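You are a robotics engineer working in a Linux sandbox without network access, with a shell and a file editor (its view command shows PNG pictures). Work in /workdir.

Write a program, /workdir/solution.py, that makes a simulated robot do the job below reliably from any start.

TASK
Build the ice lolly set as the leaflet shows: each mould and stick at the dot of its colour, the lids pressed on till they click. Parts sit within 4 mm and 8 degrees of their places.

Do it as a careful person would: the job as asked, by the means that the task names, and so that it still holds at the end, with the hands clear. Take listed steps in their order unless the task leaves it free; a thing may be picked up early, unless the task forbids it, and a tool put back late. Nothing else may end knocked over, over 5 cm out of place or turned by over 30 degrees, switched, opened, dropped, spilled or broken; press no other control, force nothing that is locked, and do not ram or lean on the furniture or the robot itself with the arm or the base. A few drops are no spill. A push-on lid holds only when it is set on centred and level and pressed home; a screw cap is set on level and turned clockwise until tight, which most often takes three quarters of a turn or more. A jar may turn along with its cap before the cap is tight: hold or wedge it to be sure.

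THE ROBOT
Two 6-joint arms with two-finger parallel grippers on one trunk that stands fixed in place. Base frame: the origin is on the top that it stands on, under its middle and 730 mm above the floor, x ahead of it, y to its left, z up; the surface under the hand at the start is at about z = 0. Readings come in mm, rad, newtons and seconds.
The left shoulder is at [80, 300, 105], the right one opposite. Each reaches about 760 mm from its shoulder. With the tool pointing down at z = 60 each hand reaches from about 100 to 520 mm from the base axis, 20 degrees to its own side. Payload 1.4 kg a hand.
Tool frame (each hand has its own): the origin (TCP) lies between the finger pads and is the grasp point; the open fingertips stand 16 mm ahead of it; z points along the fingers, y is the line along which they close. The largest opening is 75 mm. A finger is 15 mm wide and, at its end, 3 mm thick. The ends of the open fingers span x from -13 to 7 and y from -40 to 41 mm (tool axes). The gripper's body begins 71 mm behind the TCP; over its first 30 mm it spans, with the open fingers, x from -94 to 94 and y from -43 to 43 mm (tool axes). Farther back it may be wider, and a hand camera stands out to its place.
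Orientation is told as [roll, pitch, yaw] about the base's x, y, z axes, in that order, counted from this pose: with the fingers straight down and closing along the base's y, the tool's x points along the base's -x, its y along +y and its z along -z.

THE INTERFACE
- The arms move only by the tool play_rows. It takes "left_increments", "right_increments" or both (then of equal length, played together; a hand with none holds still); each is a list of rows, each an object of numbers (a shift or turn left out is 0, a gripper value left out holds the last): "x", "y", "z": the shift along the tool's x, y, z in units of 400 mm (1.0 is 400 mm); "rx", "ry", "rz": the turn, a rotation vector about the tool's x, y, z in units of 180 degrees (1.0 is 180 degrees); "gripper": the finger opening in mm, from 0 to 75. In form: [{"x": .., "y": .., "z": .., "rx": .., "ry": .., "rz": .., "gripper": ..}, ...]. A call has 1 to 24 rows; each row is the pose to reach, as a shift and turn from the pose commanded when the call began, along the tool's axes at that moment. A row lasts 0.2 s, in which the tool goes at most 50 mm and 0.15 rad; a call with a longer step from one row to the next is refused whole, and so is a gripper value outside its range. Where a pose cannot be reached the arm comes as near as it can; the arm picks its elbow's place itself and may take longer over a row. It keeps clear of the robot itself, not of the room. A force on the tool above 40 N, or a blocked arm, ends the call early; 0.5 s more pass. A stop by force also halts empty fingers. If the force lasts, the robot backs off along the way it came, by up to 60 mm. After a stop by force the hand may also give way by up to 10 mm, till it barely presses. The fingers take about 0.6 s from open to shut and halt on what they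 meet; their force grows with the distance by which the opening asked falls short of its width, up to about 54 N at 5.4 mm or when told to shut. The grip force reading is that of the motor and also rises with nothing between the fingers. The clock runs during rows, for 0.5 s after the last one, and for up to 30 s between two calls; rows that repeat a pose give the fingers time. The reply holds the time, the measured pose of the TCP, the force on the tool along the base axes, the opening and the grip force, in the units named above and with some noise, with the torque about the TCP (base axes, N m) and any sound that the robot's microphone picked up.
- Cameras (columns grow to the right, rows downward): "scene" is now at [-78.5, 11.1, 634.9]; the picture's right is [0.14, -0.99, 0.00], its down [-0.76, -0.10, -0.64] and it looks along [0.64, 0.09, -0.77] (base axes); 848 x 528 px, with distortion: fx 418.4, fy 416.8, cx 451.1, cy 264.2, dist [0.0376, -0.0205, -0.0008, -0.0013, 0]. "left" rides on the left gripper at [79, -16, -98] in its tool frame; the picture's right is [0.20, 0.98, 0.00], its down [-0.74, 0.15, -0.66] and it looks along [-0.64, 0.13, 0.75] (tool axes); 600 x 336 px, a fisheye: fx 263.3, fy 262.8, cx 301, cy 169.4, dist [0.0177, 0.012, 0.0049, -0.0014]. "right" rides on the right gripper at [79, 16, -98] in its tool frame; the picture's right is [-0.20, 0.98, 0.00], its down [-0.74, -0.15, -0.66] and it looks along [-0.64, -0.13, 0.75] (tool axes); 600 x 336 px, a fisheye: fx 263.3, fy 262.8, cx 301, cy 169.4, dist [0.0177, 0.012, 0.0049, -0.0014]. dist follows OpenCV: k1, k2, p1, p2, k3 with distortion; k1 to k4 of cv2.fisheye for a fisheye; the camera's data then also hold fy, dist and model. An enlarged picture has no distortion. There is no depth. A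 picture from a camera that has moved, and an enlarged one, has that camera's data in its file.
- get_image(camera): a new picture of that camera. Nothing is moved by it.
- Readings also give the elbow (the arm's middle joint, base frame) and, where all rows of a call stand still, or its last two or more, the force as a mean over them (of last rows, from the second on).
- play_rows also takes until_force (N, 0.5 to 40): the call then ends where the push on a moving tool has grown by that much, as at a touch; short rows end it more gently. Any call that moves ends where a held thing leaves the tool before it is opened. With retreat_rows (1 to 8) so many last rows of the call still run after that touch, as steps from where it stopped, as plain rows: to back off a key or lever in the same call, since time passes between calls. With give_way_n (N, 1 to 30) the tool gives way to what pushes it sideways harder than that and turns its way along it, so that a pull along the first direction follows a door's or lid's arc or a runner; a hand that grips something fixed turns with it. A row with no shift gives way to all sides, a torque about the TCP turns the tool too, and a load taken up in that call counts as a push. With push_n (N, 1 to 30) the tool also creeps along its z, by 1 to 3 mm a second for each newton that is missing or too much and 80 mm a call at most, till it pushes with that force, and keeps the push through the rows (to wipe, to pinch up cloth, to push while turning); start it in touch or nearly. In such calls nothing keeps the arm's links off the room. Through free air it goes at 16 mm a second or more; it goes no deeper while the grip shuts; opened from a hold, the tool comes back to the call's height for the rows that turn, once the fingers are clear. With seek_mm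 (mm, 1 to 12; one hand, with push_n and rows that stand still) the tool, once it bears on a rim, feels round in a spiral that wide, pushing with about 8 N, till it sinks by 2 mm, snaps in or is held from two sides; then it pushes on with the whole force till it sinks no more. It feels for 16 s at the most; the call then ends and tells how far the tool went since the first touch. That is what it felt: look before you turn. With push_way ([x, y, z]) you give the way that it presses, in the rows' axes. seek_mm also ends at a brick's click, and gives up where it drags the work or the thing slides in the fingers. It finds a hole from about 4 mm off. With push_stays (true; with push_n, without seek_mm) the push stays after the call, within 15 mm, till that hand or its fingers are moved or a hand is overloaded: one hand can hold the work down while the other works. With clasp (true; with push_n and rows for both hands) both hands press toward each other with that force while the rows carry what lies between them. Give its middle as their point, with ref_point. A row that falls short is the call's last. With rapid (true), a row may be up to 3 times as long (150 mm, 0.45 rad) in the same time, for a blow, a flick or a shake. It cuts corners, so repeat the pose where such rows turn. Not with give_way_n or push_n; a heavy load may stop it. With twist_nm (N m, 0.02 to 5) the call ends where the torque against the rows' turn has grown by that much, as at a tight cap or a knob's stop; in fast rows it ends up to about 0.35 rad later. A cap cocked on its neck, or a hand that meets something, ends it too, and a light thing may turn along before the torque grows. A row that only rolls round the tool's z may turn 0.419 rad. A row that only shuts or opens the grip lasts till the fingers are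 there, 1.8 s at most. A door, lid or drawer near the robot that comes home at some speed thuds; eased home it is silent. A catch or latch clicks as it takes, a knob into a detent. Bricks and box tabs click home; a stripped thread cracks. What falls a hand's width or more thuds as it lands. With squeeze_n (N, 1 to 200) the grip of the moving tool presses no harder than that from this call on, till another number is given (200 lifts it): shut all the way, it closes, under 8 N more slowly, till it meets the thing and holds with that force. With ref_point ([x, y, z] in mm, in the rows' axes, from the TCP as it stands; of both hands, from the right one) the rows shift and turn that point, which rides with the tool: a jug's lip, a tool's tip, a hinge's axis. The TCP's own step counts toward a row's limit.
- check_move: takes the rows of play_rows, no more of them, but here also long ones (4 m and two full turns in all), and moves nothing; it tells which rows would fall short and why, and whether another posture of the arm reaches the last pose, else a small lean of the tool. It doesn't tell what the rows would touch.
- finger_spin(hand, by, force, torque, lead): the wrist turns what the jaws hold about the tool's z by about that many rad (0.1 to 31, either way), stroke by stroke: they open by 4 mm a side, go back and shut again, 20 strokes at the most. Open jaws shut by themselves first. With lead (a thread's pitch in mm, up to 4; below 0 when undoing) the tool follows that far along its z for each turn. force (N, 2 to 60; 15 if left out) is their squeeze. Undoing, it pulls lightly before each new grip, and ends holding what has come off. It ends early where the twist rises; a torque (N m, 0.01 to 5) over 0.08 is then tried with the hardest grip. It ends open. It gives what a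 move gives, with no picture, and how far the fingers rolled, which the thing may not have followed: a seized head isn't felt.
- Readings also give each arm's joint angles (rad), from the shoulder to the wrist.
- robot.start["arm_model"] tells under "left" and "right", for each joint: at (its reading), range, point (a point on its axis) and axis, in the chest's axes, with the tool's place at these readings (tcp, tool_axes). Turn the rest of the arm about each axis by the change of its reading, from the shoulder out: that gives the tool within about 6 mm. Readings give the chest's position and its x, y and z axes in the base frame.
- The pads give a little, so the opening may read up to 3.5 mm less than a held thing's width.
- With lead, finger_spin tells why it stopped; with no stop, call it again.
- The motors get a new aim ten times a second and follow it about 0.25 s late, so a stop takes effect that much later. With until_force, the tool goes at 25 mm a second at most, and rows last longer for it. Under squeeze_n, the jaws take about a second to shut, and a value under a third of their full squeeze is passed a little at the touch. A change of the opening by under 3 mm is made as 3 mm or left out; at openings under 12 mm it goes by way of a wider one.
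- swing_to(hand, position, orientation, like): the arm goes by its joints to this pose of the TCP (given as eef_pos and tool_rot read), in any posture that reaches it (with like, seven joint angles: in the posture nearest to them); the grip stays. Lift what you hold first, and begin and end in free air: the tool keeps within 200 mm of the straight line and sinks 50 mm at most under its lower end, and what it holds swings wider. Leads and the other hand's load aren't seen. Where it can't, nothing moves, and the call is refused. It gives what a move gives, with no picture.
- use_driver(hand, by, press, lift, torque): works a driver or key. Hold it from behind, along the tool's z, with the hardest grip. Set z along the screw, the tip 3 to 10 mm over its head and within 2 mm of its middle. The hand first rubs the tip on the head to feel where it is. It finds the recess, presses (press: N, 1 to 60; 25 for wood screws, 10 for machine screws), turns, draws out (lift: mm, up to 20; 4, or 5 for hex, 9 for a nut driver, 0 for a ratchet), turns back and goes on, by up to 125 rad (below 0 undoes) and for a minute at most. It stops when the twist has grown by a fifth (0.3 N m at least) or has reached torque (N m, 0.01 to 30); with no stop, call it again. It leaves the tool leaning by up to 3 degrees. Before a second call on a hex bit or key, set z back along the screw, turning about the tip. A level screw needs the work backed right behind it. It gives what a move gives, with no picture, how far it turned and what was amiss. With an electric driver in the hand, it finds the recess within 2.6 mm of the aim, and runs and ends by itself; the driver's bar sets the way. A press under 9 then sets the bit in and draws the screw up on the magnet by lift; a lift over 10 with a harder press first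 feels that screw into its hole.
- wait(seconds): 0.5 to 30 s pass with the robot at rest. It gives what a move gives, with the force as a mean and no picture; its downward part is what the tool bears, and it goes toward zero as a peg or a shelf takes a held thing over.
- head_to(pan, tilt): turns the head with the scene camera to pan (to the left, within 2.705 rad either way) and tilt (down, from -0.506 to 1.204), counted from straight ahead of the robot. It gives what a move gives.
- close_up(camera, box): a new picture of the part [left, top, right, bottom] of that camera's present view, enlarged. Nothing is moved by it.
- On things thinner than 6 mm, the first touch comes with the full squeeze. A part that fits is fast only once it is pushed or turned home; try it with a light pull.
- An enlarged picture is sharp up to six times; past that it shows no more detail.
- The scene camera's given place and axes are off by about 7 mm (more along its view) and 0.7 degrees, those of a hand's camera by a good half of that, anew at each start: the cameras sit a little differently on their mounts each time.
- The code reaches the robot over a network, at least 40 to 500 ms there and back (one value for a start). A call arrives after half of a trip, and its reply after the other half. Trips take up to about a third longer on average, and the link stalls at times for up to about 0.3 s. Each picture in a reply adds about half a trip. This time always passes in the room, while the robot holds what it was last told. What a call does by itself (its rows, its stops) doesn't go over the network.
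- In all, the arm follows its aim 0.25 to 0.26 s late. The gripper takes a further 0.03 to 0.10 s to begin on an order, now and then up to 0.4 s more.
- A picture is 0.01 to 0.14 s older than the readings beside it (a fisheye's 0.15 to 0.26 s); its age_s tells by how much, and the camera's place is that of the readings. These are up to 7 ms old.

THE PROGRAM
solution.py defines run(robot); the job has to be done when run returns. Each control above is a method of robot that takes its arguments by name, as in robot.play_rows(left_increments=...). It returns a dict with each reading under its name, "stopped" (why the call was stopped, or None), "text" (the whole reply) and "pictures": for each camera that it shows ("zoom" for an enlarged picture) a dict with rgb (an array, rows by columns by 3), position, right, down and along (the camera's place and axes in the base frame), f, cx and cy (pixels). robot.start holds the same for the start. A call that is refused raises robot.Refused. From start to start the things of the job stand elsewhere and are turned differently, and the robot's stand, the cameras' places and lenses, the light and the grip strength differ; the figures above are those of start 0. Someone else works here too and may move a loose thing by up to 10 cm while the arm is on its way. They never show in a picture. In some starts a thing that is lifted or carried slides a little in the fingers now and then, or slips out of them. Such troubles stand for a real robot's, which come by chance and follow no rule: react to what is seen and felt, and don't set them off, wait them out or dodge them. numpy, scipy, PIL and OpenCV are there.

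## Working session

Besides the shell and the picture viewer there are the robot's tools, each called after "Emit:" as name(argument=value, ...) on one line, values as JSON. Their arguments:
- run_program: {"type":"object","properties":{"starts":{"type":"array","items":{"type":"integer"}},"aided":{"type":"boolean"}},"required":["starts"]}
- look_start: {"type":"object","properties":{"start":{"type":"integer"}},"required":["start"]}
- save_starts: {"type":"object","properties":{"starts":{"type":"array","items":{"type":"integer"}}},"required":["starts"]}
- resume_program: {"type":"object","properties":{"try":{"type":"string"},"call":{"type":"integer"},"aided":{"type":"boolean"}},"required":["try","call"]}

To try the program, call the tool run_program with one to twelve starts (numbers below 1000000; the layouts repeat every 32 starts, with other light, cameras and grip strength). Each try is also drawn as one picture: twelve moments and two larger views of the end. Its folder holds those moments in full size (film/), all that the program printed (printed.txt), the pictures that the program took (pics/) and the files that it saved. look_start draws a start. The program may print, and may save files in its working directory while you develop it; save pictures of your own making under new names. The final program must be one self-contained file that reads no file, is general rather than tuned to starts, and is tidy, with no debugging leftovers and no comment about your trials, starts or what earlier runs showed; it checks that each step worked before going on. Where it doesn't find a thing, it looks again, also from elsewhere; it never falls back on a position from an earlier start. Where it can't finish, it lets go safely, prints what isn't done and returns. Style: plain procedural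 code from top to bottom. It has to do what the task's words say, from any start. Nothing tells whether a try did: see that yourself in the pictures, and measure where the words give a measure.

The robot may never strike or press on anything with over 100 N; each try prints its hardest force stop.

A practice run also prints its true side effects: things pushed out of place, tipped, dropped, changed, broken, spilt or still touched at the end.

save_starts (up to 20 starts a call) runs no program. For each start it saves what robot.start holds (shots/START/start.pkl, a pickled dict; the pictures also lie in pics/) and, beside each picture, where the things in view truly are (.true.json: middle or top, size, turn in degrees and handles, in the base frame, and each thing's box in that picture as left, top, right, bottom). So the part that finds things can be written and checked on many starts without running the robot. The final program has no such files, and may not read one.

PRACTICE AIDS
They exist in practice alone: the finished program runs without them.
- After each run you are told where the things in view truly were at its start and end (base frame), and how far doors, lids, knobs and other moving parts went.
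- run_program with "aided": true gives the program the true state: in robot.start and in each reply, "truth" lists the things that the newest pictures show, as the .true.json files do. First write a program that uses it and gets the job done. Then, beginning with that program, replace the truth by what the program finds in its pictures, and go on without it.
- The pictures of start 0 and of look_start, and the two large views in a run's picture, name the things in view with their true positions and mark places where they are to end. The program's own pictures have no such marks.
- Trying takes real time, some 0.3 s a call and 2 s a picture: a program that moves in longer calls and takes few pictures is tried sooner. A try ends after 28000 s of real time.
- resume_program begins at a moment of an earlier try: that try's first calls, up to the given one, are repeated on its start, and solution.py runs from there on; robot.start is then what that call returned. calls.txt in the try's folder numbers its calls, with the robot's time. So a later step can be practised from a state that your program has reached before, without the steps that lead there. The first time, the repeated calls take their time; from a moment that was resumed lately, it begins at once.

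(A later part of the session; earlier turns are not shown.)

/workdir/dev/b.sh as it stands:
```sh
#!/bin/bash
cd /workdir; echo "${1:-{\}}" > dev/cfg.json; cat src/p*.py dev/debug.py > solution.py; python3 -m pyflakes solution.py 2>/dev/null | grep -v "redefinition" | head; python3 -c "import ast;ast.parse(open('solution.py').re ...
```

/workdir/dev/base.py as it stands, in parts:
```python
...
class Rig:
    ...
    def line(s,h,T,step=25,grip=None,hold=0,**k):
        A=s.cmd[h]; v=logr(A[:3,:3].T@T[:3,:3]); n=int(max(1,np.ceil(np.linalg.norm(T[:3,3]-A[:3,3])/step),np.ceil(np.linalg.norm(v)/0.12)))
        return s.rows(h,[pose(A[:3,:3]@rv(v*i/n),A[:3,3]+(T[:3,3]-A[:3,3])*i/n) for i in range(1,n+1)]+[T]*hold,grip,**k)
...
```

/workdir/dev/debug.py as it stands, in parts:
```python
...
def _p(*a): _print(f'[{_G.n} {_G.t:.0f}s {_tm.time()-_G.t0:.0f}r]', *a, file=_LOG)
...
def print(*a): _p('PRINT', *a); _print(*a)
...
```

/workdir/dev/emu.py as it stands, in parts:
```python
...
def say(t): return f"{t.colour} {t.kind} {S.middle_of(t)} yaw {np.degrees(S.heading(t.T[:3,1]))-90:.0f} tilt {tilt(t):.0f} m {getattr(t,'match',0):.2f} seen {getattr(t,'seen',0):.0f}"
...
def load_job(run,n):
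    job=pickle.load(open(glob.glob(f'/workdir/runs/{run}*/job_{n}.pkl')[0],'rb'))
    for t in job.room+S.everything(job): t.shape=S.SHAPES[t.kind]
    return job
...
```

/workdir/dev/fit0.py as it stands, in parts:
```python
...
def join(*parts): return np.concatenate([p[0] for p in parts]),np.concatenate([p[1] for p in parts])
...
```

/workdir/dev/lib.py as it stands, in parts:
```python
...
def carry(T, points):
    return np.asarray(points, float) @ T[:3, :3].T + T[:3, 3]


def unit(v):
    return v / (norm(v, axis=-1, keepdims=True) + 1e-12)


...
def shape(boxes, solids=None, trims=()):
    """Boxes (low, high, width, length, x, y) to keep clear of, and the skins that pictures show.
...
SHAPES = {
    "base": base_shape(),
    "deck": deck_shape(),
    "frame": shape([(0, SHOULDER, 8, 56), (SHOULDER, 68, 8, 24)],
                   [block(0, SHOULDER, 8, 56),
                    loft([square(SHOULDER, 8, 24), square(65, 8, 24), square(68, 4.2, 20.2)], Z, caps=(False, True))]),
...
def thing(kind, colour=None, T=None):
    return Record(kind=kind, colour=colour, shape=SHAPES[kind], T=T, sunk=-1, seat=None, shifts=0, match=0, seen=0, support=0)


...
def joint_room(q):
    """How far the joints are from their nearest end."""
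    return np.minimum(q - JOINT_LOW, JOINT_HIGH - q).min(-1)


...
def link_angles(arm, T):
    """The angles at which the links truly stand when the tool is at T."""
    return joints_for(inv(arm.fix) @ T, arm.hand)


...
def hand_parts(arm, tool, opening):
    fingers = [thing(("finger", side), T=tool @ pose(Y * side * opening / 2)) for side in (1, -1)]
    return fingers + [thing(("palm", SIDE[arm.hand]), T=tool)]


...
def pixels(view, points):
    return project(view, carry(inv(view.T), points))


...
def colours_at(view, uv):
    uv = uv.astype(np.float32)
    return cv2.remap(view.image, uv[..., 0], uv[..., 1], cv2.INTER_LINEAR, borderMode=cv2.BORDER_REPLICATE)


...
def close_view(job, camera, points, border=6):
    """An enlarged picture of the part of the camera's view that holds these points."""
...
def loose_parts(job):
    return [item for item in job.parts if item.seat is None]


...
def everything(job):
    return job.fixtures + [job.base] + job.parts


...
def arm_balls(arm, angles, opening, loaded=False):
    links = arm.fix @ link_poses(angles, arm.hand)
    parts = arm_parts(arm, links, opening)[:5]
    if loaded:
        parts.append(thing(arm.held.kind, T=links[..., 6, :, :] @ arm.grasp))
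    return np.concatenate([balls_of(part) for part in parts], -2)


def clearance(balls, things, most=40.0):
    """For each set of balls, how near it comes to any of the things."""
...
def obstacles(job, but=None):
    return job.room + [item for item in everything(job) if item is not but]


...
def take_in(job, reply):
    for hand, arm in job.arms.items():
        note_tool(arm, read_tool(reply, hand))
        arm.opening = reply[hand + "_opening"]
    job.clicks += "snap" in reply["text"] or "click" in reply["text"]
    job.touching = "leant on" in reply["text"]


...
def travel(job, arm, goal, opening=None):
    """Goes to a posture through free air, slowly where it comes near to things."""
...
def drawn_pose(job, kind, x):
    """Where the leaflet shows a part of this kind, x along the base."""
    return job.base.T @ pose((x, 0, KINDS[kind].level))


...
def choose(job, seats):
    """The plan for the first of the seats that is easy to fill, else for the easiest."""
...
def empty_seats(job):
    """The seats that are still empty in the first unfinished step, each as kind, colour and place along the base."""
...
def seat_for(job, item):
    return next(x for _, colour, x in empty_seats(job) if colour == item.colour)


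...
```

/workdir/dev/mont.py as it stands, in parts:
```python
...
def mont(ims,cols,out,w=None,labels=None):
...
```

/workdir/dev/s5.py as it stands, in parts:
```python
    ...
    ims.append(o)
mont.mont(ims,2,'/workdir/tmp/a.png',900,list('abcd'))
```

```bash
cd /workdir/dev; mkdir -p ../tmp/jobs; for s in $(seq 32 63); do f=$(ls ../runs/03[1-4]_start$s/job_0.pkl | tail -1); cp $f ../tmp/jobs/$((s-32)).pkl; cp $(dirname $f)/dbg/*survey.jpg ../tmp/jobs/$((s-32)).jpg; grep -h "^.*survey" $(dirname $f)/log.txt | tail -1 | grep -v "missing \[\]"; done
cat > d1.py <<'E'
from emu import *
def load(k):
    job=pickle.load(open(f'/workdir/tmp/jobs/{k}.pkl','rb'))
    for t in job.room+S.everything(job): t.shape=S.SHAPES[t.kind]
    for a in job.arms.values(): a.doubt=0
    return job
if __name__=='__main__':
  for k in eval(sys.argv[1]):
    job=load(k); t0=time.time(); out=[]; notes=[]
    while S.empty_seats(job):
        seats=S.empty_seats(job)
        try: p=S.choose(job,seats)
        except S.Stuck as e:
            kind,c,x=seats[0]; L=[t for t in S.loose_parts(job) if (t.kind,t.colour)==(kind,c)]
            if not L: notes.append(f'MISSING {c} {kind}'); job.parts.append(S.thing(kind,c,np.eye(4))); L=job.parts[-1:]
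            else: notes.append('NONE '+say(L[0]))
            L[0].seat=x; L[0].T=S.drawn_pose(job,kind,x); out.append(kind[0]+'X'); continue
        tag=('h' if p.meeting is not None else 't' if p.x is None else '')+('s' if p.skew is not S.UPRIGHT else '')
        out.append(f'{p.item.kind[0]}{p.arm.hand[0].upper()}{p.cost:.1f}{tag}')
        if p.cost>7 or p.x is None: notes.append(f'{p.cost:.1f}{tag} '+say(p.item))
        x=p.x if p.x is not None else S.seat_for(job,p.item)
        p.item.seat=x; p.item.T=S.drawn_pose(job,p.item.kind,x)
    print(k,' '.join(out),f'{time.time()-t0:.0f}s',flush=True)
    for n in notes: print('      ',n,flush=True)
E
python3 -c "import emu"; (NOBUILD=1 python3 d1.py "range(0,32,2)" > ../tmp/d1a.txt &  NOBUILD=1 python3 d1.py "range(1,32,2)" > ../tmp/d1b.txt; wait); cat ../tmp/d1a.txt ../tmp/d1b.txt
```

```text
0 fR1.2 fR1.1 dR1.4 mL3.1 mL2.2 mL2.9 mL6.6h mL8.5t lL2.8 lL2.7 lL2.7 lL2.8 lL3.1 sL2.2 sL1.2 sL1.3 sL1.4 sL1.4 fR1.2 13s
       8.5t green mould [364.2 521.5  37.5] yaw 46 tilt 0 m 1.00 seen 211
2 fR1.2 fR1.3 dR1.5 mL3.1 mL3.7 mL2.5 mL5.3s mL7.8t lL3.1 lL3.2 lL3.0 lL3.0 lX sL2.0 sL1.5 sL2.0 sL1.6 sL1.7 fR1.3 13s
       7.8t red mould [372.7 465.7  37.5] yaw 21 tilt 0 m 1.00 seen 187
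       NONE white lid [590.2 294.4   7.5] yaw -20 tilt 0 m 0.99 seen 212
4 fR1.2 fR1.1 dR1.5 mL3.0 mL2.6 mL2.5 mL3.1 mL2.6 lL3.4 lL3.2 lL3.2 lL2.8 lL3.4 sL2.2 sL1.5 sL2.3 sL1.7 sL1.9 fR1.6 11s
6 fR1.2 fR1.1 dR1.5 mL2.8 mL3.4 mL2.3 mL4.4h mL8.6t lL2.7 lL2.8 lL2.7 lL2.7 lL5.6 sL2.4 sL1.3 sL1.4 sL1.8 sL1.7 fR1.2 14s
       8.6t red mould [298.7 484.5  10.6] yaw -9 tilt 87 m 0.95 seen 302
8 fR1.4 fR1.0 dR1.5 mL2.8 mL2.6 mL2.3 mX mX lL2.9 lL2.9 lL2.8 lL4.0 lL4.3 sL2.1 sL1.3 sL1.5 sL1.5 sL1.8 fR2.0 16s
       NONE yellow mould [430.  516.   10.6] yaw -270 tilt 87 m 0.71 seen 294
       NONE red mould [285.7 515.4  10.6] yaw 83 tilt 87 m 0.90 seen 307
10 fR1.2 fR1.3 dR1.4 mL2.4 mL7.6t mL7.9t mL8.4t mX lL3.0 lL3.1 lL3.0 lL3.0 lL3.2 sL2.1 sL1.4 sL1.6 sL1.3 sL1.5 fR1.4 17s
       7.6t purple mould [207.6 404.6  37.5] yaw 26 tilt 0 m 0.98 seen 176
       7.9t yellow mould [464.4 447.1  37.5] yaw -225 tilt 0 m 0.95 seen 178
       8.4t green mould [382.8 451.2  37.5] yaw -223 tilt 0 m 0.88 seen 192
       NONE orange mould [532.9 442.1  10.6] yaw 70 tilt 87 m 0.92 seen 250
12 fR1.2 fR1.2 dR1.5 mL2.6 mL2.6 mL2.3 mL2.9 mL2.4 lR3.1 lL3.0 lL2.9 lL3.0 lL3.2 sL2.3 sL1.5 sL1.7 sL1.5 sL1.7 fR1.2 10s
14 fR1.2 fR1.2 dR1.4 mL2.6 mL2.5 mL2.4 mL7.5t mX lL3.3 lL3.4 lL3.1 lL3.0 lL3.1 sL2.2 sL1.5 sL1.8 sL1.5 sL1.6 fR1.9 12s
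       7.5t purple mould [261.4 448.2  37.5] yaw 27 tilt 0 m 0.98 seen 181
       NONE orange mould [534.8 440.8  10.6] yaw 67 tilt 87 m 0.89 seen 192
16 fR1.2 fR1.1 dR1.5 mL2.2 mL2.3 mL2.3 mX mX lL2.7 lL2.8 lL2.9 lL2.8 lL3.4 sL2.3 sL1.3 sL1.4 sL1.8 sL1.8 fR1.1 13s
       NONE red mould [299.8 505.4  10.6] yaw 87 tilt 87 m 0.94 seen 258
       NONE orange mould [519.5 506.1  10.6] yaw 4 tilt 87 m 0.95 seen 263
18 fR1.3 fR1.4 dR1.5 mL2.8 mL2.5 mL3.1 mL4.4s mX lL3.4 lL3.2 lL3.1 lL3.0 lL3.3 sL1.8 sL1.5 sL2.2 sL1.6 sL1.7 fR1.6 13s
       NONE yellow mould [470.1 438.6  10.6] yaw 83 tilt 87 m 0.88 seen 280
20 fR1.3 fR1.1 dR1.6 mL3.2 mL2.7 mL4.1 mL6.0s mL7.7t lL2.8 lL3.1 lL3.3 lL3.4 lL3.7 sR3.4 sL2.3 sL2.0 sL4.0 sL3.2 fR2.2 14s
       7.7t purple mould [322.3 437.   37.5] yaw -207 tilt 0 m 0.91 seen 178
22 fR1.1 fR1.1 dR1.5 mL2.2 mL3.8 mL3.0 mL3.7 mL7.8t lL2.9 lL2.9 lL2.8 lL3.0 lL3.2 sL2.4 sL1.3 sL1.5 sL1.6 sL1.8 fR1.1 13s
       7.8t purple mould [241.7 506.6  37.5] yaw 48 tilt 0 m 0.88 seen 192
24 fR1.2 fR1.2 dR1.5 mL3.0 mL2.6 mL2.5 mL2.8 mL2.5 lL3.1 lL3.1 lL3.0 lL3.2 lL3.3 sL2.0 sL1.5 sL2.0 sL1.6 sL1.8 fR1.6 10s
26 fR1.2 fR1.3 dR1.5 mL2.7 mL2.6 mL3.1 mL3.0 mL8.6t lL3.1 lL3.4 lL3.2 lL3.8 lL4.1 sL2.1 sL1.5 sL2.3 sL1.6 sL1.8 fR1.7 11s
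       8.6t yellow mould [468.8 474.6  37.5] yaw -212 tilt 0 m 0.89 seen 184
28 fR1.2 fR1.1 dR1.6 mL3.8 mL3.1 mL4.3 mL7.4t mL9.0s lR3.2 lL3.3 lL3.2 lL3.1 lL3.4 sL2.5 sL1.7 sL2.0 sL2.1 sL2.7 fR1.1 14s
       7.4t red mould [343.2 466.7  37.5] yaw 18 tilt 0 m 1.00 seen 170
       9.0s green mould [427.7 466.7  37.5] yaw 43 tilt 0 m 0.99 seen 195
30 fR1.5 fR1.1 dR1.5 mL3.6 mL2.6 mL4.6h mL7.6t mL8.1h lL2.3 lL3.3 lL3.4 lL3.2 lL5.9 sL2.5 sL1.6 sL1.8 sL1.8 sL2.2 fR1.4 14s
       7.6t yellow mould [471.6 437.2  37.5] yaw 71 tilt 0 m 0.98 seen 181
       8.1h orange mould [599.1 364.5  10.6] yaw 7 tilt 87 m 0.89 seen 200
1 fR1.2 fR1.1 dR1.4 mL2.5 mL2.6 mL2.4 mL7.3t mX lL2.9 lL2.8 lL3.3 lL2.8 lX sL2.3 sL1.2 sL1.3 sL1.3 sL1.3 fR1.3 16s
       7.3t red mould [278.1 497.6  37.5] yaw -247 tilt 0 m 0.93 seen 187
       NONE purple mould [229.9 486.5  10.6] yaw 90 tilt 87 m 0.88 seen 310
       NONE white lid [153.9 310.6   7.5] yaw -218 tilt 0 m 0.92 seen 173
3 fR1.2 fR1.1 dR1.4 mL3.2 mL2.6 mL3.5 mL2.4 mL9.6ts lL3.2 lL3.1 lL3.1 lL3.2 lL4.7 sL3.3 sL1.5 sL1.9 sL1.6 sL1.8 fR2.7 12s
       9.6ts red mould [348.4 467.2  37.5] yaw -198 tilt 0 m 1.00 seen 181
5 fR1.2 fR1.1 dR1.5 mL3.0 mL2.8 mL2.6 mL2.8 mL6.2h lR3.1 lL3.2 lL3.3 lL3.2 lL3.3 sL2.3 sL1.6 sL1.8 sL1.9 sL2.2 fR1.8 11s
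7 fR1.6 fR1.2 dR1.5 mL3.4 mL2.6 mL2.8 mL3.1 mL8.7t lL3.6 lL3.2 lL3.2 lL4.0 lX sR3.1 sL1.5 sL2.4 sL1.7 sL1.7 fR1.3 12s
       8.7t green mould [386.  463.9  37.5] yaw 38 tilt 0 m 0.97 seen 187
       NONE white lid [223.8 223.8  10.4] yaw -12 tilt 32 m 0.99 seen 218
9 fR1.4 fR1.2 dR1.7 mL2.6 mL3.6 mL2.4 mL2.5 mL7.4h lL3.1 lL3.0 lL3.1 lL3.1 lX sL1.9 sL1.5 sL2.1 sL1.8 sL2.2 fR1.9 11s
       7.4h orange mould [598.  414.5  10.6] yaw -11 tilt 87 m 0.92 seen 220
       NONE white lid [654.4 314.    7.5] yaw 66 tilt 0 m 0.99 seen 218
11 fR1.2 fR1.2 dR1.5 mL2.5 mL2.8 mL2.5 mL4.1 mL8.2t lR2.9 lL3.2 lL3.0 lL3.1 lL3.3 sL2.1 sL1.5 sL2.0 sL1.6 sL1.7 fR2.0 13s
       8.2t yellow mould [442.  437.5  37.5] yaw -214 tilt 0 m 0.90 seen 178
13 fR1.5 fR1.5 dR1.5 mL2.7 mL2.5 mL3.2 mL2.3 mL8.0t lL3.1 lL3.1 lL3.0 lL3.1 lL3.5 sL2.6 sL1.4 sL1.6 sL1.3 sL1.4 fR2.3 11s
       8.0t yellow mould [476.3 460.6  37.5] yaw 44 tilt 0 m 0.96 seen 198
15 fR1.2 fR1.2 dR1.6 mL2.7 mL2.5 mL3.0 mL2.6 mL4.7 lL3.0 lL3.2 lL3.1 lL3.1 lL5.7 sL1.8 sL1.6 sL2.4 sL1.7 sL2.1 fL2.0 11s
17 fR1.2 fR1.2 dR1.5 mL3.1 mL2.5 mL3.9 mL2.5 mX lR2.9 lL3.1 lL3.0 lL3.1 lL3.2 sR3.3 sL1.5 sL2.0 sL1.7 sL1.9 fR1.2 11s
       NONE orange mould [584.7 380.8  10.6] yaw 35 tilt 87 m 0.97 seen 239
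19 fR1.4 fR1.4 dR1.6 mL3.2 mL2.6 mL2.7 mL3.2 mL3.9 lL3.1 lL3.3 lL3.1 lL3.1 lL3.2 sR3.3 sL1.5 sL2.1 sL1.6 sL1.7 fR1.2 10s
21 fR1.4 fR1.2 dR1.6 mL2.6 mL2.6 mL3.7 mL3.7 mL7.3h lL2.9 lL3.0 lL2.9 lL3.0 lL3.5 sL1.9 sL1.5 sL1.8 sL1.6 sL1.9 fR2.0 11s
       7.3h orange mould [587.6 424.9  10.6] yaw -18 tilt 87 m 0.88 seen 228
23 fR1.2 fR1.3 dR1.5 mL3.3 mL3.6 mL6.3 mL7.5t mX lR3.0 lL3.1 lL3.2 lL3.1 lL3.8 sR3.2 sL1.5 sL2.9 sL1.6 sL1.7 fR1.2 14s
       7.5t red mould [329.4 432.8  37.5] yaw 72 tilt 0 m 1.00 seen 178
       NONE orange mould [562.8 352.7  10.6] yaw 25 tilt 87 m 0.70 seen 189
25 fR1.3 fR1.1 dR1.8 mL3.6 mL3.2 mL2.6 mL3.0 mL4.4 lL2.8 lL3.1 lL3.3 lL3.5 lL3.9 sL2.4 sL2.2 sL2.0 sL3.2 sL7.1t fR1.8 12s
       7.1t red stick [498.7 297.3  58. ] yaw 0 tilt 0 m 0.98 seen 152
27 fR1.3 fR1.4 dR1.5 mL2.5 mL3.2 mL2.3 mL5.7h mX lL3.1 lL3.2 lL3.0 lL3.0 lX sR3.3 sL1.4 sL1.6 sL1.3 sL1.4 fR1.3 14s
       NONE purple mould [273.3 498.4  19.5] yaw -200 tilt 86 m 0.74 seen 277
       NONE white lid [610.6 277.2   7.5] yaw 59 tilt 0 m 0.98 seen 218
29 fR1.2 fR1.1 dR1.4 mL2.6 mL4.2 mL4.7 mL5.3s mL8.4t lR2.7 lL3.5 lL3.2 lL3.7 lX sR3.2 sL1.6 sL1.7 sL1.7 sL1.7 fR2.0 15s
       8.4t green mould [367.5 438.5  37.5] yaw 4 tilt 0 m 0.97 seen 173
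       NONE white lid [624.  257.3   7.5] yaw 83 tilt 0 m 0.97 seen 201
31 fR1.2 fR1.2 dR1.5 mL2.2 mL2.3 mL2.6 mL2.8 mL8.5t lL2.8 lL2.7 lL2.7 lL4.9 lX sL2.2 sL1.2 sL1.3 sL1.4 sL1.4 fR1.4 13s
       8.5t orange mould [427.6 487.3  37.5] yaw 77 tilt 0 m 0.98 seen 170
       NONE white lid [476.  240.7   7.5] yaw -182 tilt 0 m 0.94 seen 187
```

```bash
cd /workdir/dev; cat > t20.py <<'E'
from d1 import *
def top(job,size=1.6,x0=60,x1=760,y0=120,y1=620):
    im=np.full((int((x1-x0)*size),int((y1-y0)*size),3),235,np.uint8)
    P=lambda p: np.int32(np.c_[(y1-p[:,1])*size,(x1-p[:,0])*size])
    col=dict(red=(0,0,220),orange=(0,140,255),yellow=(0,220,220),green=(0,160,0),purple=(160,0,130),blue=(220,100,0),pink=(180,120,255),white=(255,255,255))
    for t in job.room+S.everything(job):
        if t.kind in('table',): continue
        for m,h in zip(t.shape.box_middles,t.shape.box_halves):
            c=S.carry(t.T,m+h*np.array(list(np.ndindex(2,2,2)))*2-h)
            hull=cv2.convexHull(P(c))
            if t.colour and t.kind!='leaflet': cv2.fillConvexPoly(im,hull,col[t.colour])
            cv2.polylines(im,[hull],True,(60,60,60),1)
    for x in range(100,x1,100): cv2.putText(im,str(x),(0,int((x1-x)*size)),0,.4,(0,0,0))
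    for y in range(200,y1,100): cv2.putText(im,str(y),(int((y1-y)*size),im.shape[0]-3),0,.4,(0,0,0))
    return im
if __name__=='__main__':
    ks=eval(sys.argv[1])
    mont.mont([top(load(k),1) for k in ks],4,'/workdir/tmp/a.png',500,[str(k) for k in ks])
E
python3 t20.py "[1,2,7,8,9,10,14,16,17,18,23,27]"
```

```text
(no output)
```

View /workdir/tmp/a.png

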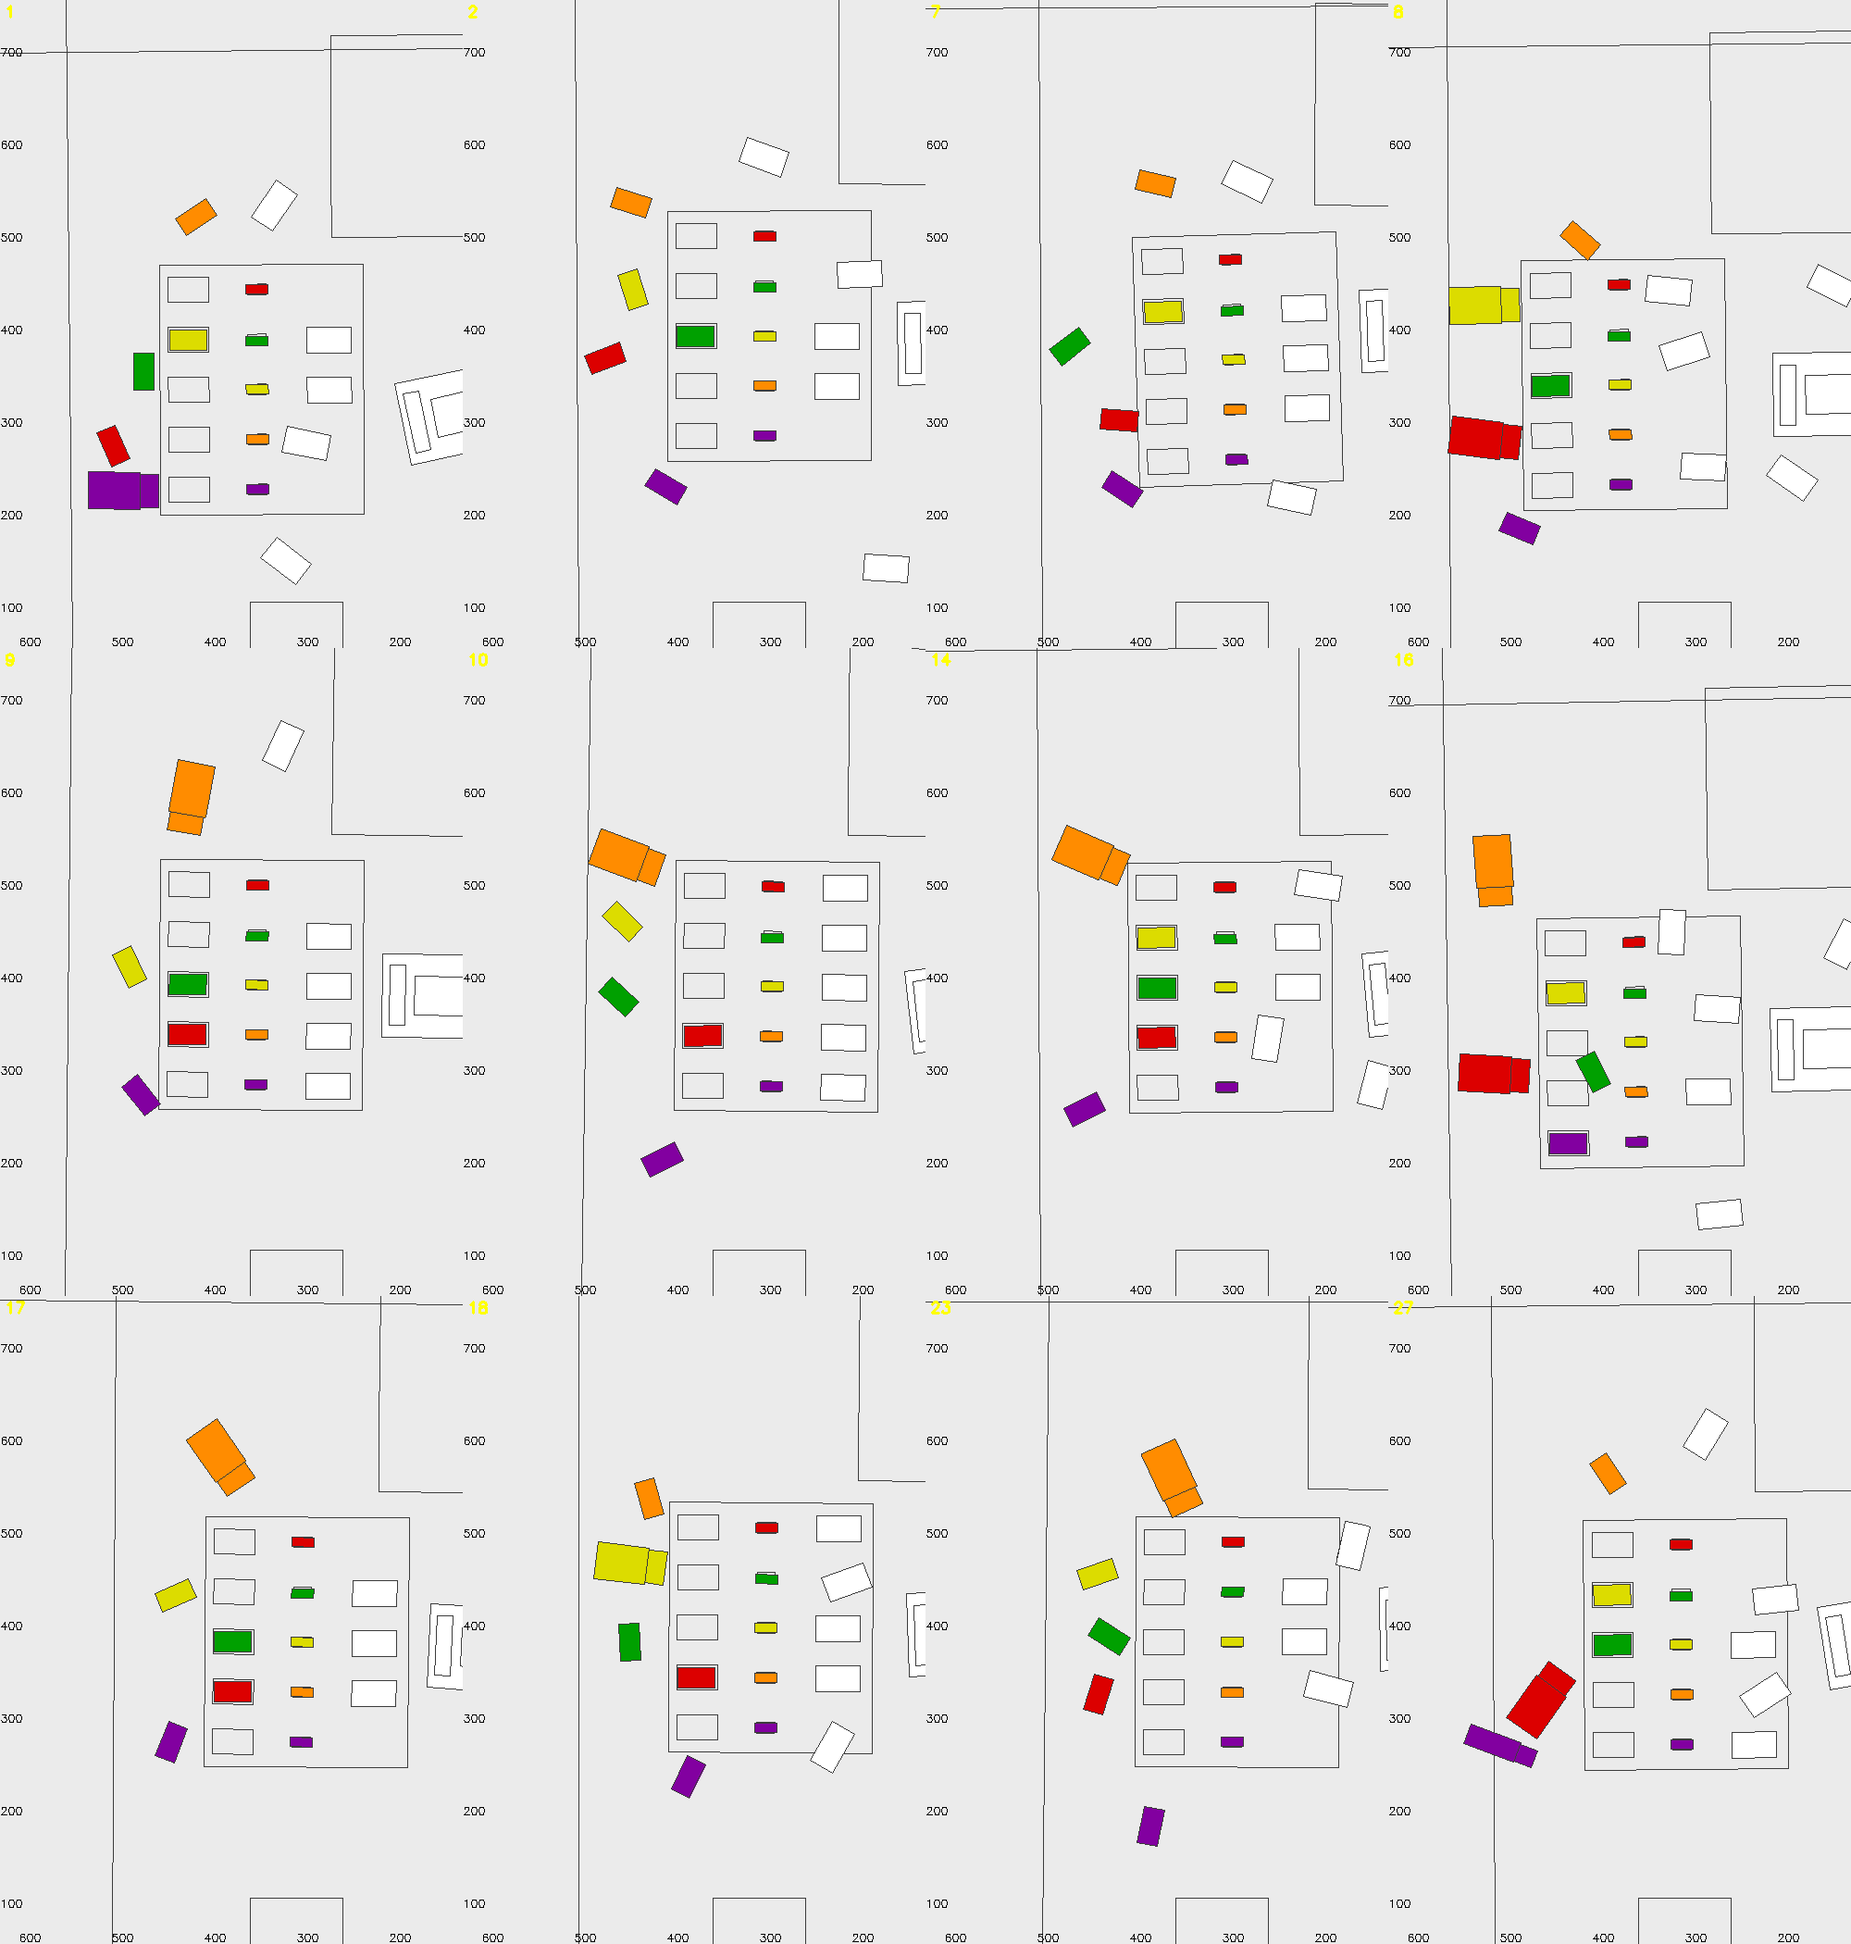

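```bash
cd /workdir/dev; cat > x2.py <<'E'
def experiment(job):
    arm=job.arms['left']; out=[]
    cam=job.scene_T[:3,3]
    for name,axis,opening in (('+y',Y,0),('-y',-Y,75),('+x',X,75),('-x',-X,30),('+z',Z,75),('+x',X,0)):
        n=30000; R=job.random.normal(size=(n,4)); 
        from scipy.spatial.transform import Rotation
        T=np.tile(np.eye(4),(n,1,1)); T[:,:3,:3]=Rotation.from_quat(R).as_matrix()
        mid=job.random.uniform((250,-80,220),(420,200,380),(n,3))
        T[:,:3,3]=mid-T[:,:3,:3]@np.array([-10,0,-50.])
        cos=((T[:,:3,:3]@axis)*unit(cam-mid)).sum(1)
        q=link_angles(arm,T); ok=np.flatnonzero(joint_room(q)>0.1); ok=ok[np.argsort(-cos[ok])][:200]
        ok=ok[clearance(arm_balls(arm,q[ok],75),obstacles(job),80)>40]
        k=ok[0]; _p(name,cos[k],q[k])
        travel(job,arm,q[k],opening); take_in(job,job.robot.wait(seconds=0.5))
        pts=carry(arm.T,np.array(list(np.ndindex(2,2,2)))*(240,110,190)+(-120,-55,-165))
        v=close_view(job,'scene',pts); v.robot=[]
        out.append((name,v,arm.T,arm.opening,arm.angles,arm.fix))
    _pk.dump(out,open('hand.pkl','wb'))
E
./b.sh '{"resume":"/workdir/runs/029_start1/job_102.pkl","exp":"/workdir/dev/x2.py"}'
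```

```text
{"resume":"/workdir/runs/029_start1/job_102.pkl","exp":"/workdir/dev/x2.py"}
```

Emit:
resume_program(try="029_start1", call=102)

```text
start 1: the program ran to its end; ended at 187 s after 22 calls; force stops 0; side effects: none; picture: runs/035_start1/film.png
truly, at the start (base frame, mm): lolly stand base middle [331.0, 42.0, 13.0], turned -79.0 degrees; end frame middle [370.0, -266.0, 43.0], turned 0.0 degrees; end frame middle [435.0, -266.0, 43.0], turned 0.0 degrees; mould deck middle [340.0, -170.0, 24.0], turned 0.0 degrees; lolly mould middle [360.0, 466.0, 38.0], turned -90.0 degrees; lolly stick middle [393.0, 344.0, 58.0], turned 0.0 degrees; lolly mould middle [527.0, 409.0, 38.0], turned -147.0 degrees; lolly stick middle [287.0, 344.0, 58.0], turned 0.0 degrees; lolly mould middle [280.0, 500.0, 38.0], turned -67.0 degrees; lolly stick middle [449.0, 344.0, 58.0], turned 0.0 degrees; lolly mould middle [394.0, 418.0, 47.0], turned 0.0 degrees; lolly stick middle [341.0, 344.0, 58.0], turned 0.0 degrees; lolly mould middle [233.0, 489.0, 11.0], turned -89.0 degrees; lolly stick middle [233.0, 344.0, 58.0], turned 0.0 degrees; lolly filler middle [281.0, -351.0, 32.0], turned 62.0 degrees; drip lid middle [282.0, 291.0, 17.0], turned -12.0 degrees
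truly, at the end (base frame, mm): lolly stand base middle [331.0, 42.0, 13.0], turned -79.0 degrees; end frame middle [370.0, -266.0, 43.0], turned 0.0 degrees; end frame middle [435.0, -266.0, 43.0], turned 0.0 degrees; mould deck middle [340.0, -170.0, 24.0], turned 0.0 degrees; lolly mould middle [360.0, 466.0, 38.0], turned -90.0 degrees; lolly stick middle [393.0, 344.0, 58.0], turned 0.0 degrees; lolly mould middle [527.0, 409.0, 38.0], turned -147.0 degrees; lolly stick middle [287.0, 344.0, 58.0], turned 0.0 degrees; lolly mould middle [280.0, 500.0, 38.0], turned -67.0 degrees; lolly stick middle [449.0, 344.0, 58.0], turned 0.0 degrees; lolly mould middle [394.0, 418.0, 47.0], turned 0.0 degrees; lolly stick middle [341.0, 344.0, 58.0], turned 0.0 degrees; lolly mould middle [233.0, 489.0, 11.0], turned -89.0 degrees; lolly stick middle [233.0, 344.0, 58.0], turned 0.0 degrees; lolly filler middle [281.0, -351.0, 32.0], turned 62.0 degrees; drip lid middle [282.0, 291.0, 17.0], turned -12.0 degrees
```

```bash
cd /workdir/dev; cat ../runs/035_start1/log.txt | grep -v route; cat > h1.py <<'E'
from emu import *
job=load_job('029',102); arm=job.arms['left']
out=pickle.load(open('/workdir/runs/035_start1/hand.pkl','rb')); ims=[]
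for name,v,T,op,ang,fix in out:
    # rectify onto the tool plane that faces the camera
    ax='xyz'.index(name[1]); sg=1 if name[0]=='+' else -1
    s=3.6
    im=(255*np.clip(v.image/1.1,0,1)**.45).astype(np.uint8)[...,::-1].copy()
    im=cv2.resize(im,None,fx=1.5,fy=1.5,interpolation=cv2.INTER_CUBIC)
    for part in S.hand_parts(arm,T,op):
        for m,h in zip(part.shape.box_middles,part.shape.box_halves):
            c=S.carry(part.T,m+h*np.array(list(np.ndindex(2,2,2)))*2-h)
            cv2.polylines(im,[cv2.convexHull(np.int32((S.pixels(v,c)+.5)*1.5-.5))],True,(0,255,0) if part.kind[0]=='palm' else (0,255,255),1)
    ims.append(im)
a=eval(sys.argv[1])
mont.mont([ims[k] for k in a],2,'/workdir/tmp/a.png',960,[out[k][0] for k in a])
E
python3 h1.py "range(6)"
```

```text
[102 0s 1r] +y 0.9576970466839139 [-0.6  0.2  2.2 -1.4 -1.  -1.9]
[106 154s 4r] -y 0.9998964846639304 [-0.4 -0.5  2.2 -0.3 -0.8  0.8]
[110 162s 8r] +x 0.9993113412443676 [-0.5  0.3  1.4  0.3 -1.2  1.6]
[113 167s 11r] -x 0.9999719954613933 [-0.7 -0.2  1.9  0.1 -1.  -1.1]
[117 175s 14r] +z 0.4749152903715804 [-0.4 -0.6  2.6 -1.3 -0.9 -0.4]
[120 178s 16r] +x 0.9992258206943541 [-0.5 -0.2  1.9  0.4 -1.   1.8]
[124 186s 20r] END NoneType: None
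```

View /workdir/tmp/a.png

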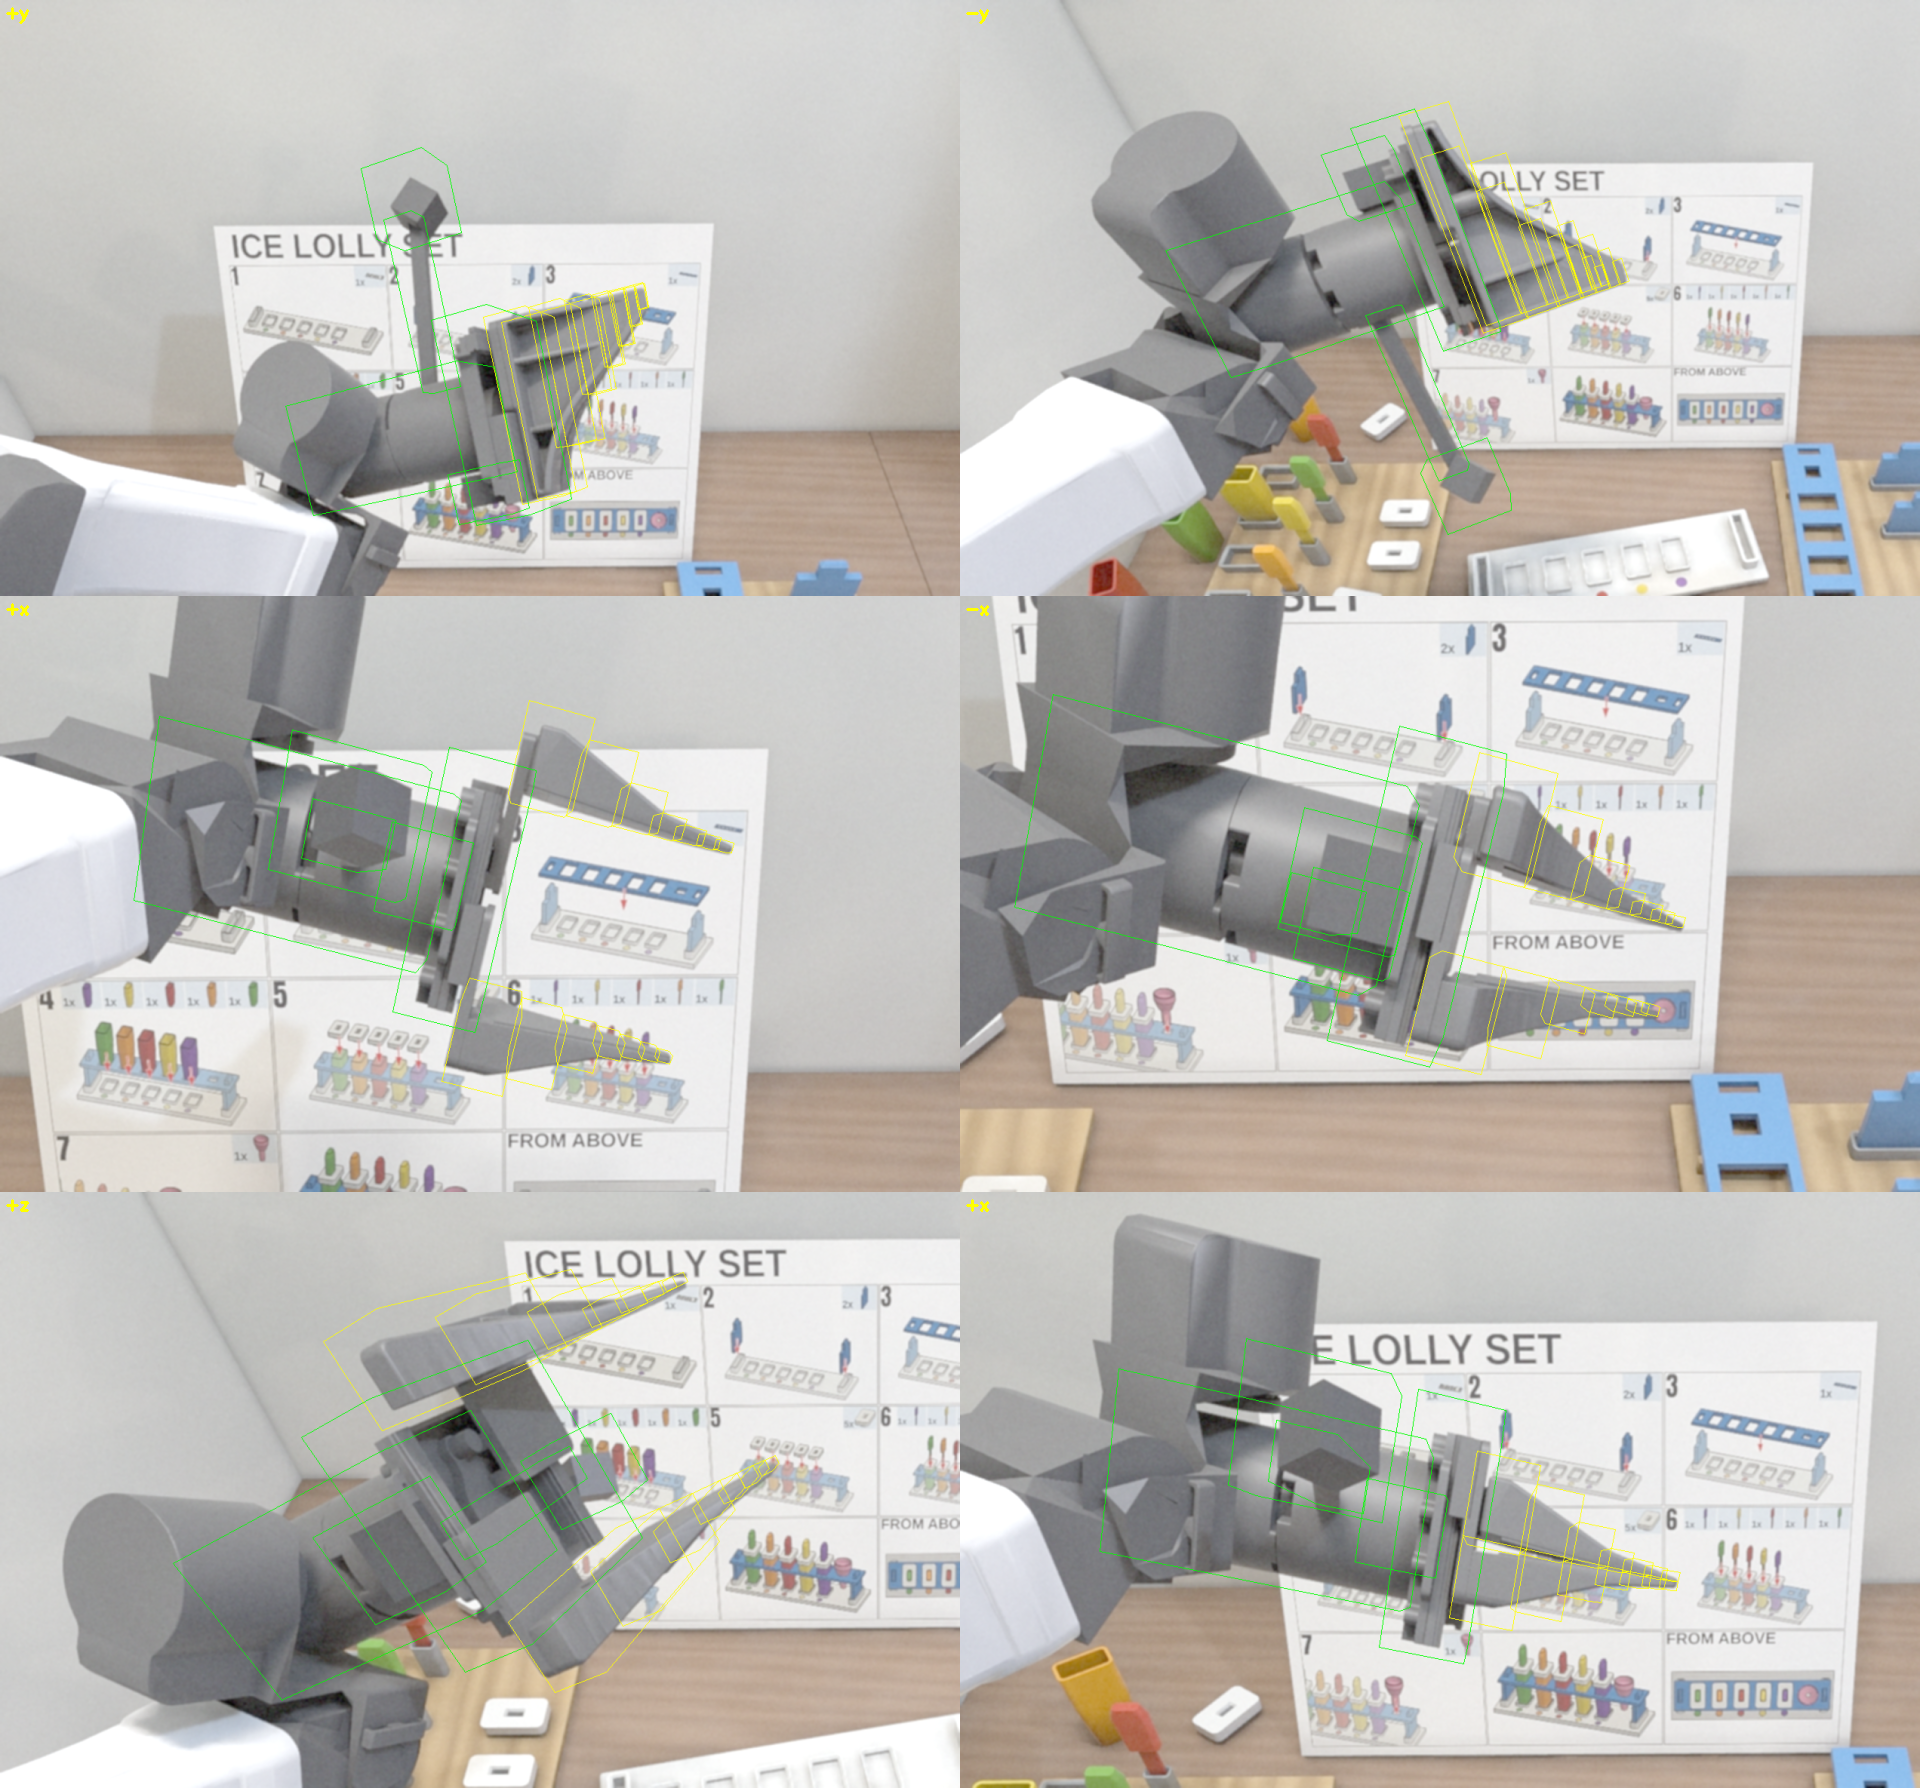

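```bash
cd /workdir/dev; cat > h2.py <<'E'
from emu import *
out=pickle.load(open('/workdir/runs/035_start1/hand.pkl','rb')); ims=[]
def rect(k,plane,val,s=3.6):
    name,v,T,op,ang,fix=out[k]
    a,z=np.meshgrid(np.arange(-125,125,1/s),np.arange(-215,25,1/s))
    P=np.stack([a,a*0+val,z] if plane=='y' else [a*0+val,a,z],-1)
    im=(255*np.clip(S.colours_at(v,S.pixels(v,S.carry(T,P)))/1.1,0,1)**.45).astype(np.uint8)[...,::-1].copy()
    for g in range(-120,125,10):
        o=im.copy(); cv2.line(o,(int((g+125)*s),0),(int((g+125)*s),2000),(0,0,255) if g%50==0 else (0,200,0),1); im=cv2.addWeighted(im,.6,o,.4,0)
        if g%20==0: cv2.putText(im,str(g),(int((g+125)*s)-10,im.shape[0]-3),0,.4,(255,0,0))
    for g in range(-210,25,10):
        o=im.copy(); cv2.line(o,(0,int((g+215)*s)),(2000,int((g+215)*s)),(0,0,255) if g%50==0 else (0,200,0),1); im=cv2.addWeighted(im,.6,o,.4,0)
        if g%20==0: cv2.putText(im,str(g),(0,int((g+215)*s)+4),0,.4,(255,0,0))
    return im
L=[(1,'y',-45),(1,'y',-16),(2,'x',5),(2,'x',88)]
mont.mont([rect(*a) for a in L],2,'/workdir/tmp/a.png',900,[str(a) for a in L])
E
python3 h2.py
```

```text
(no output)
```

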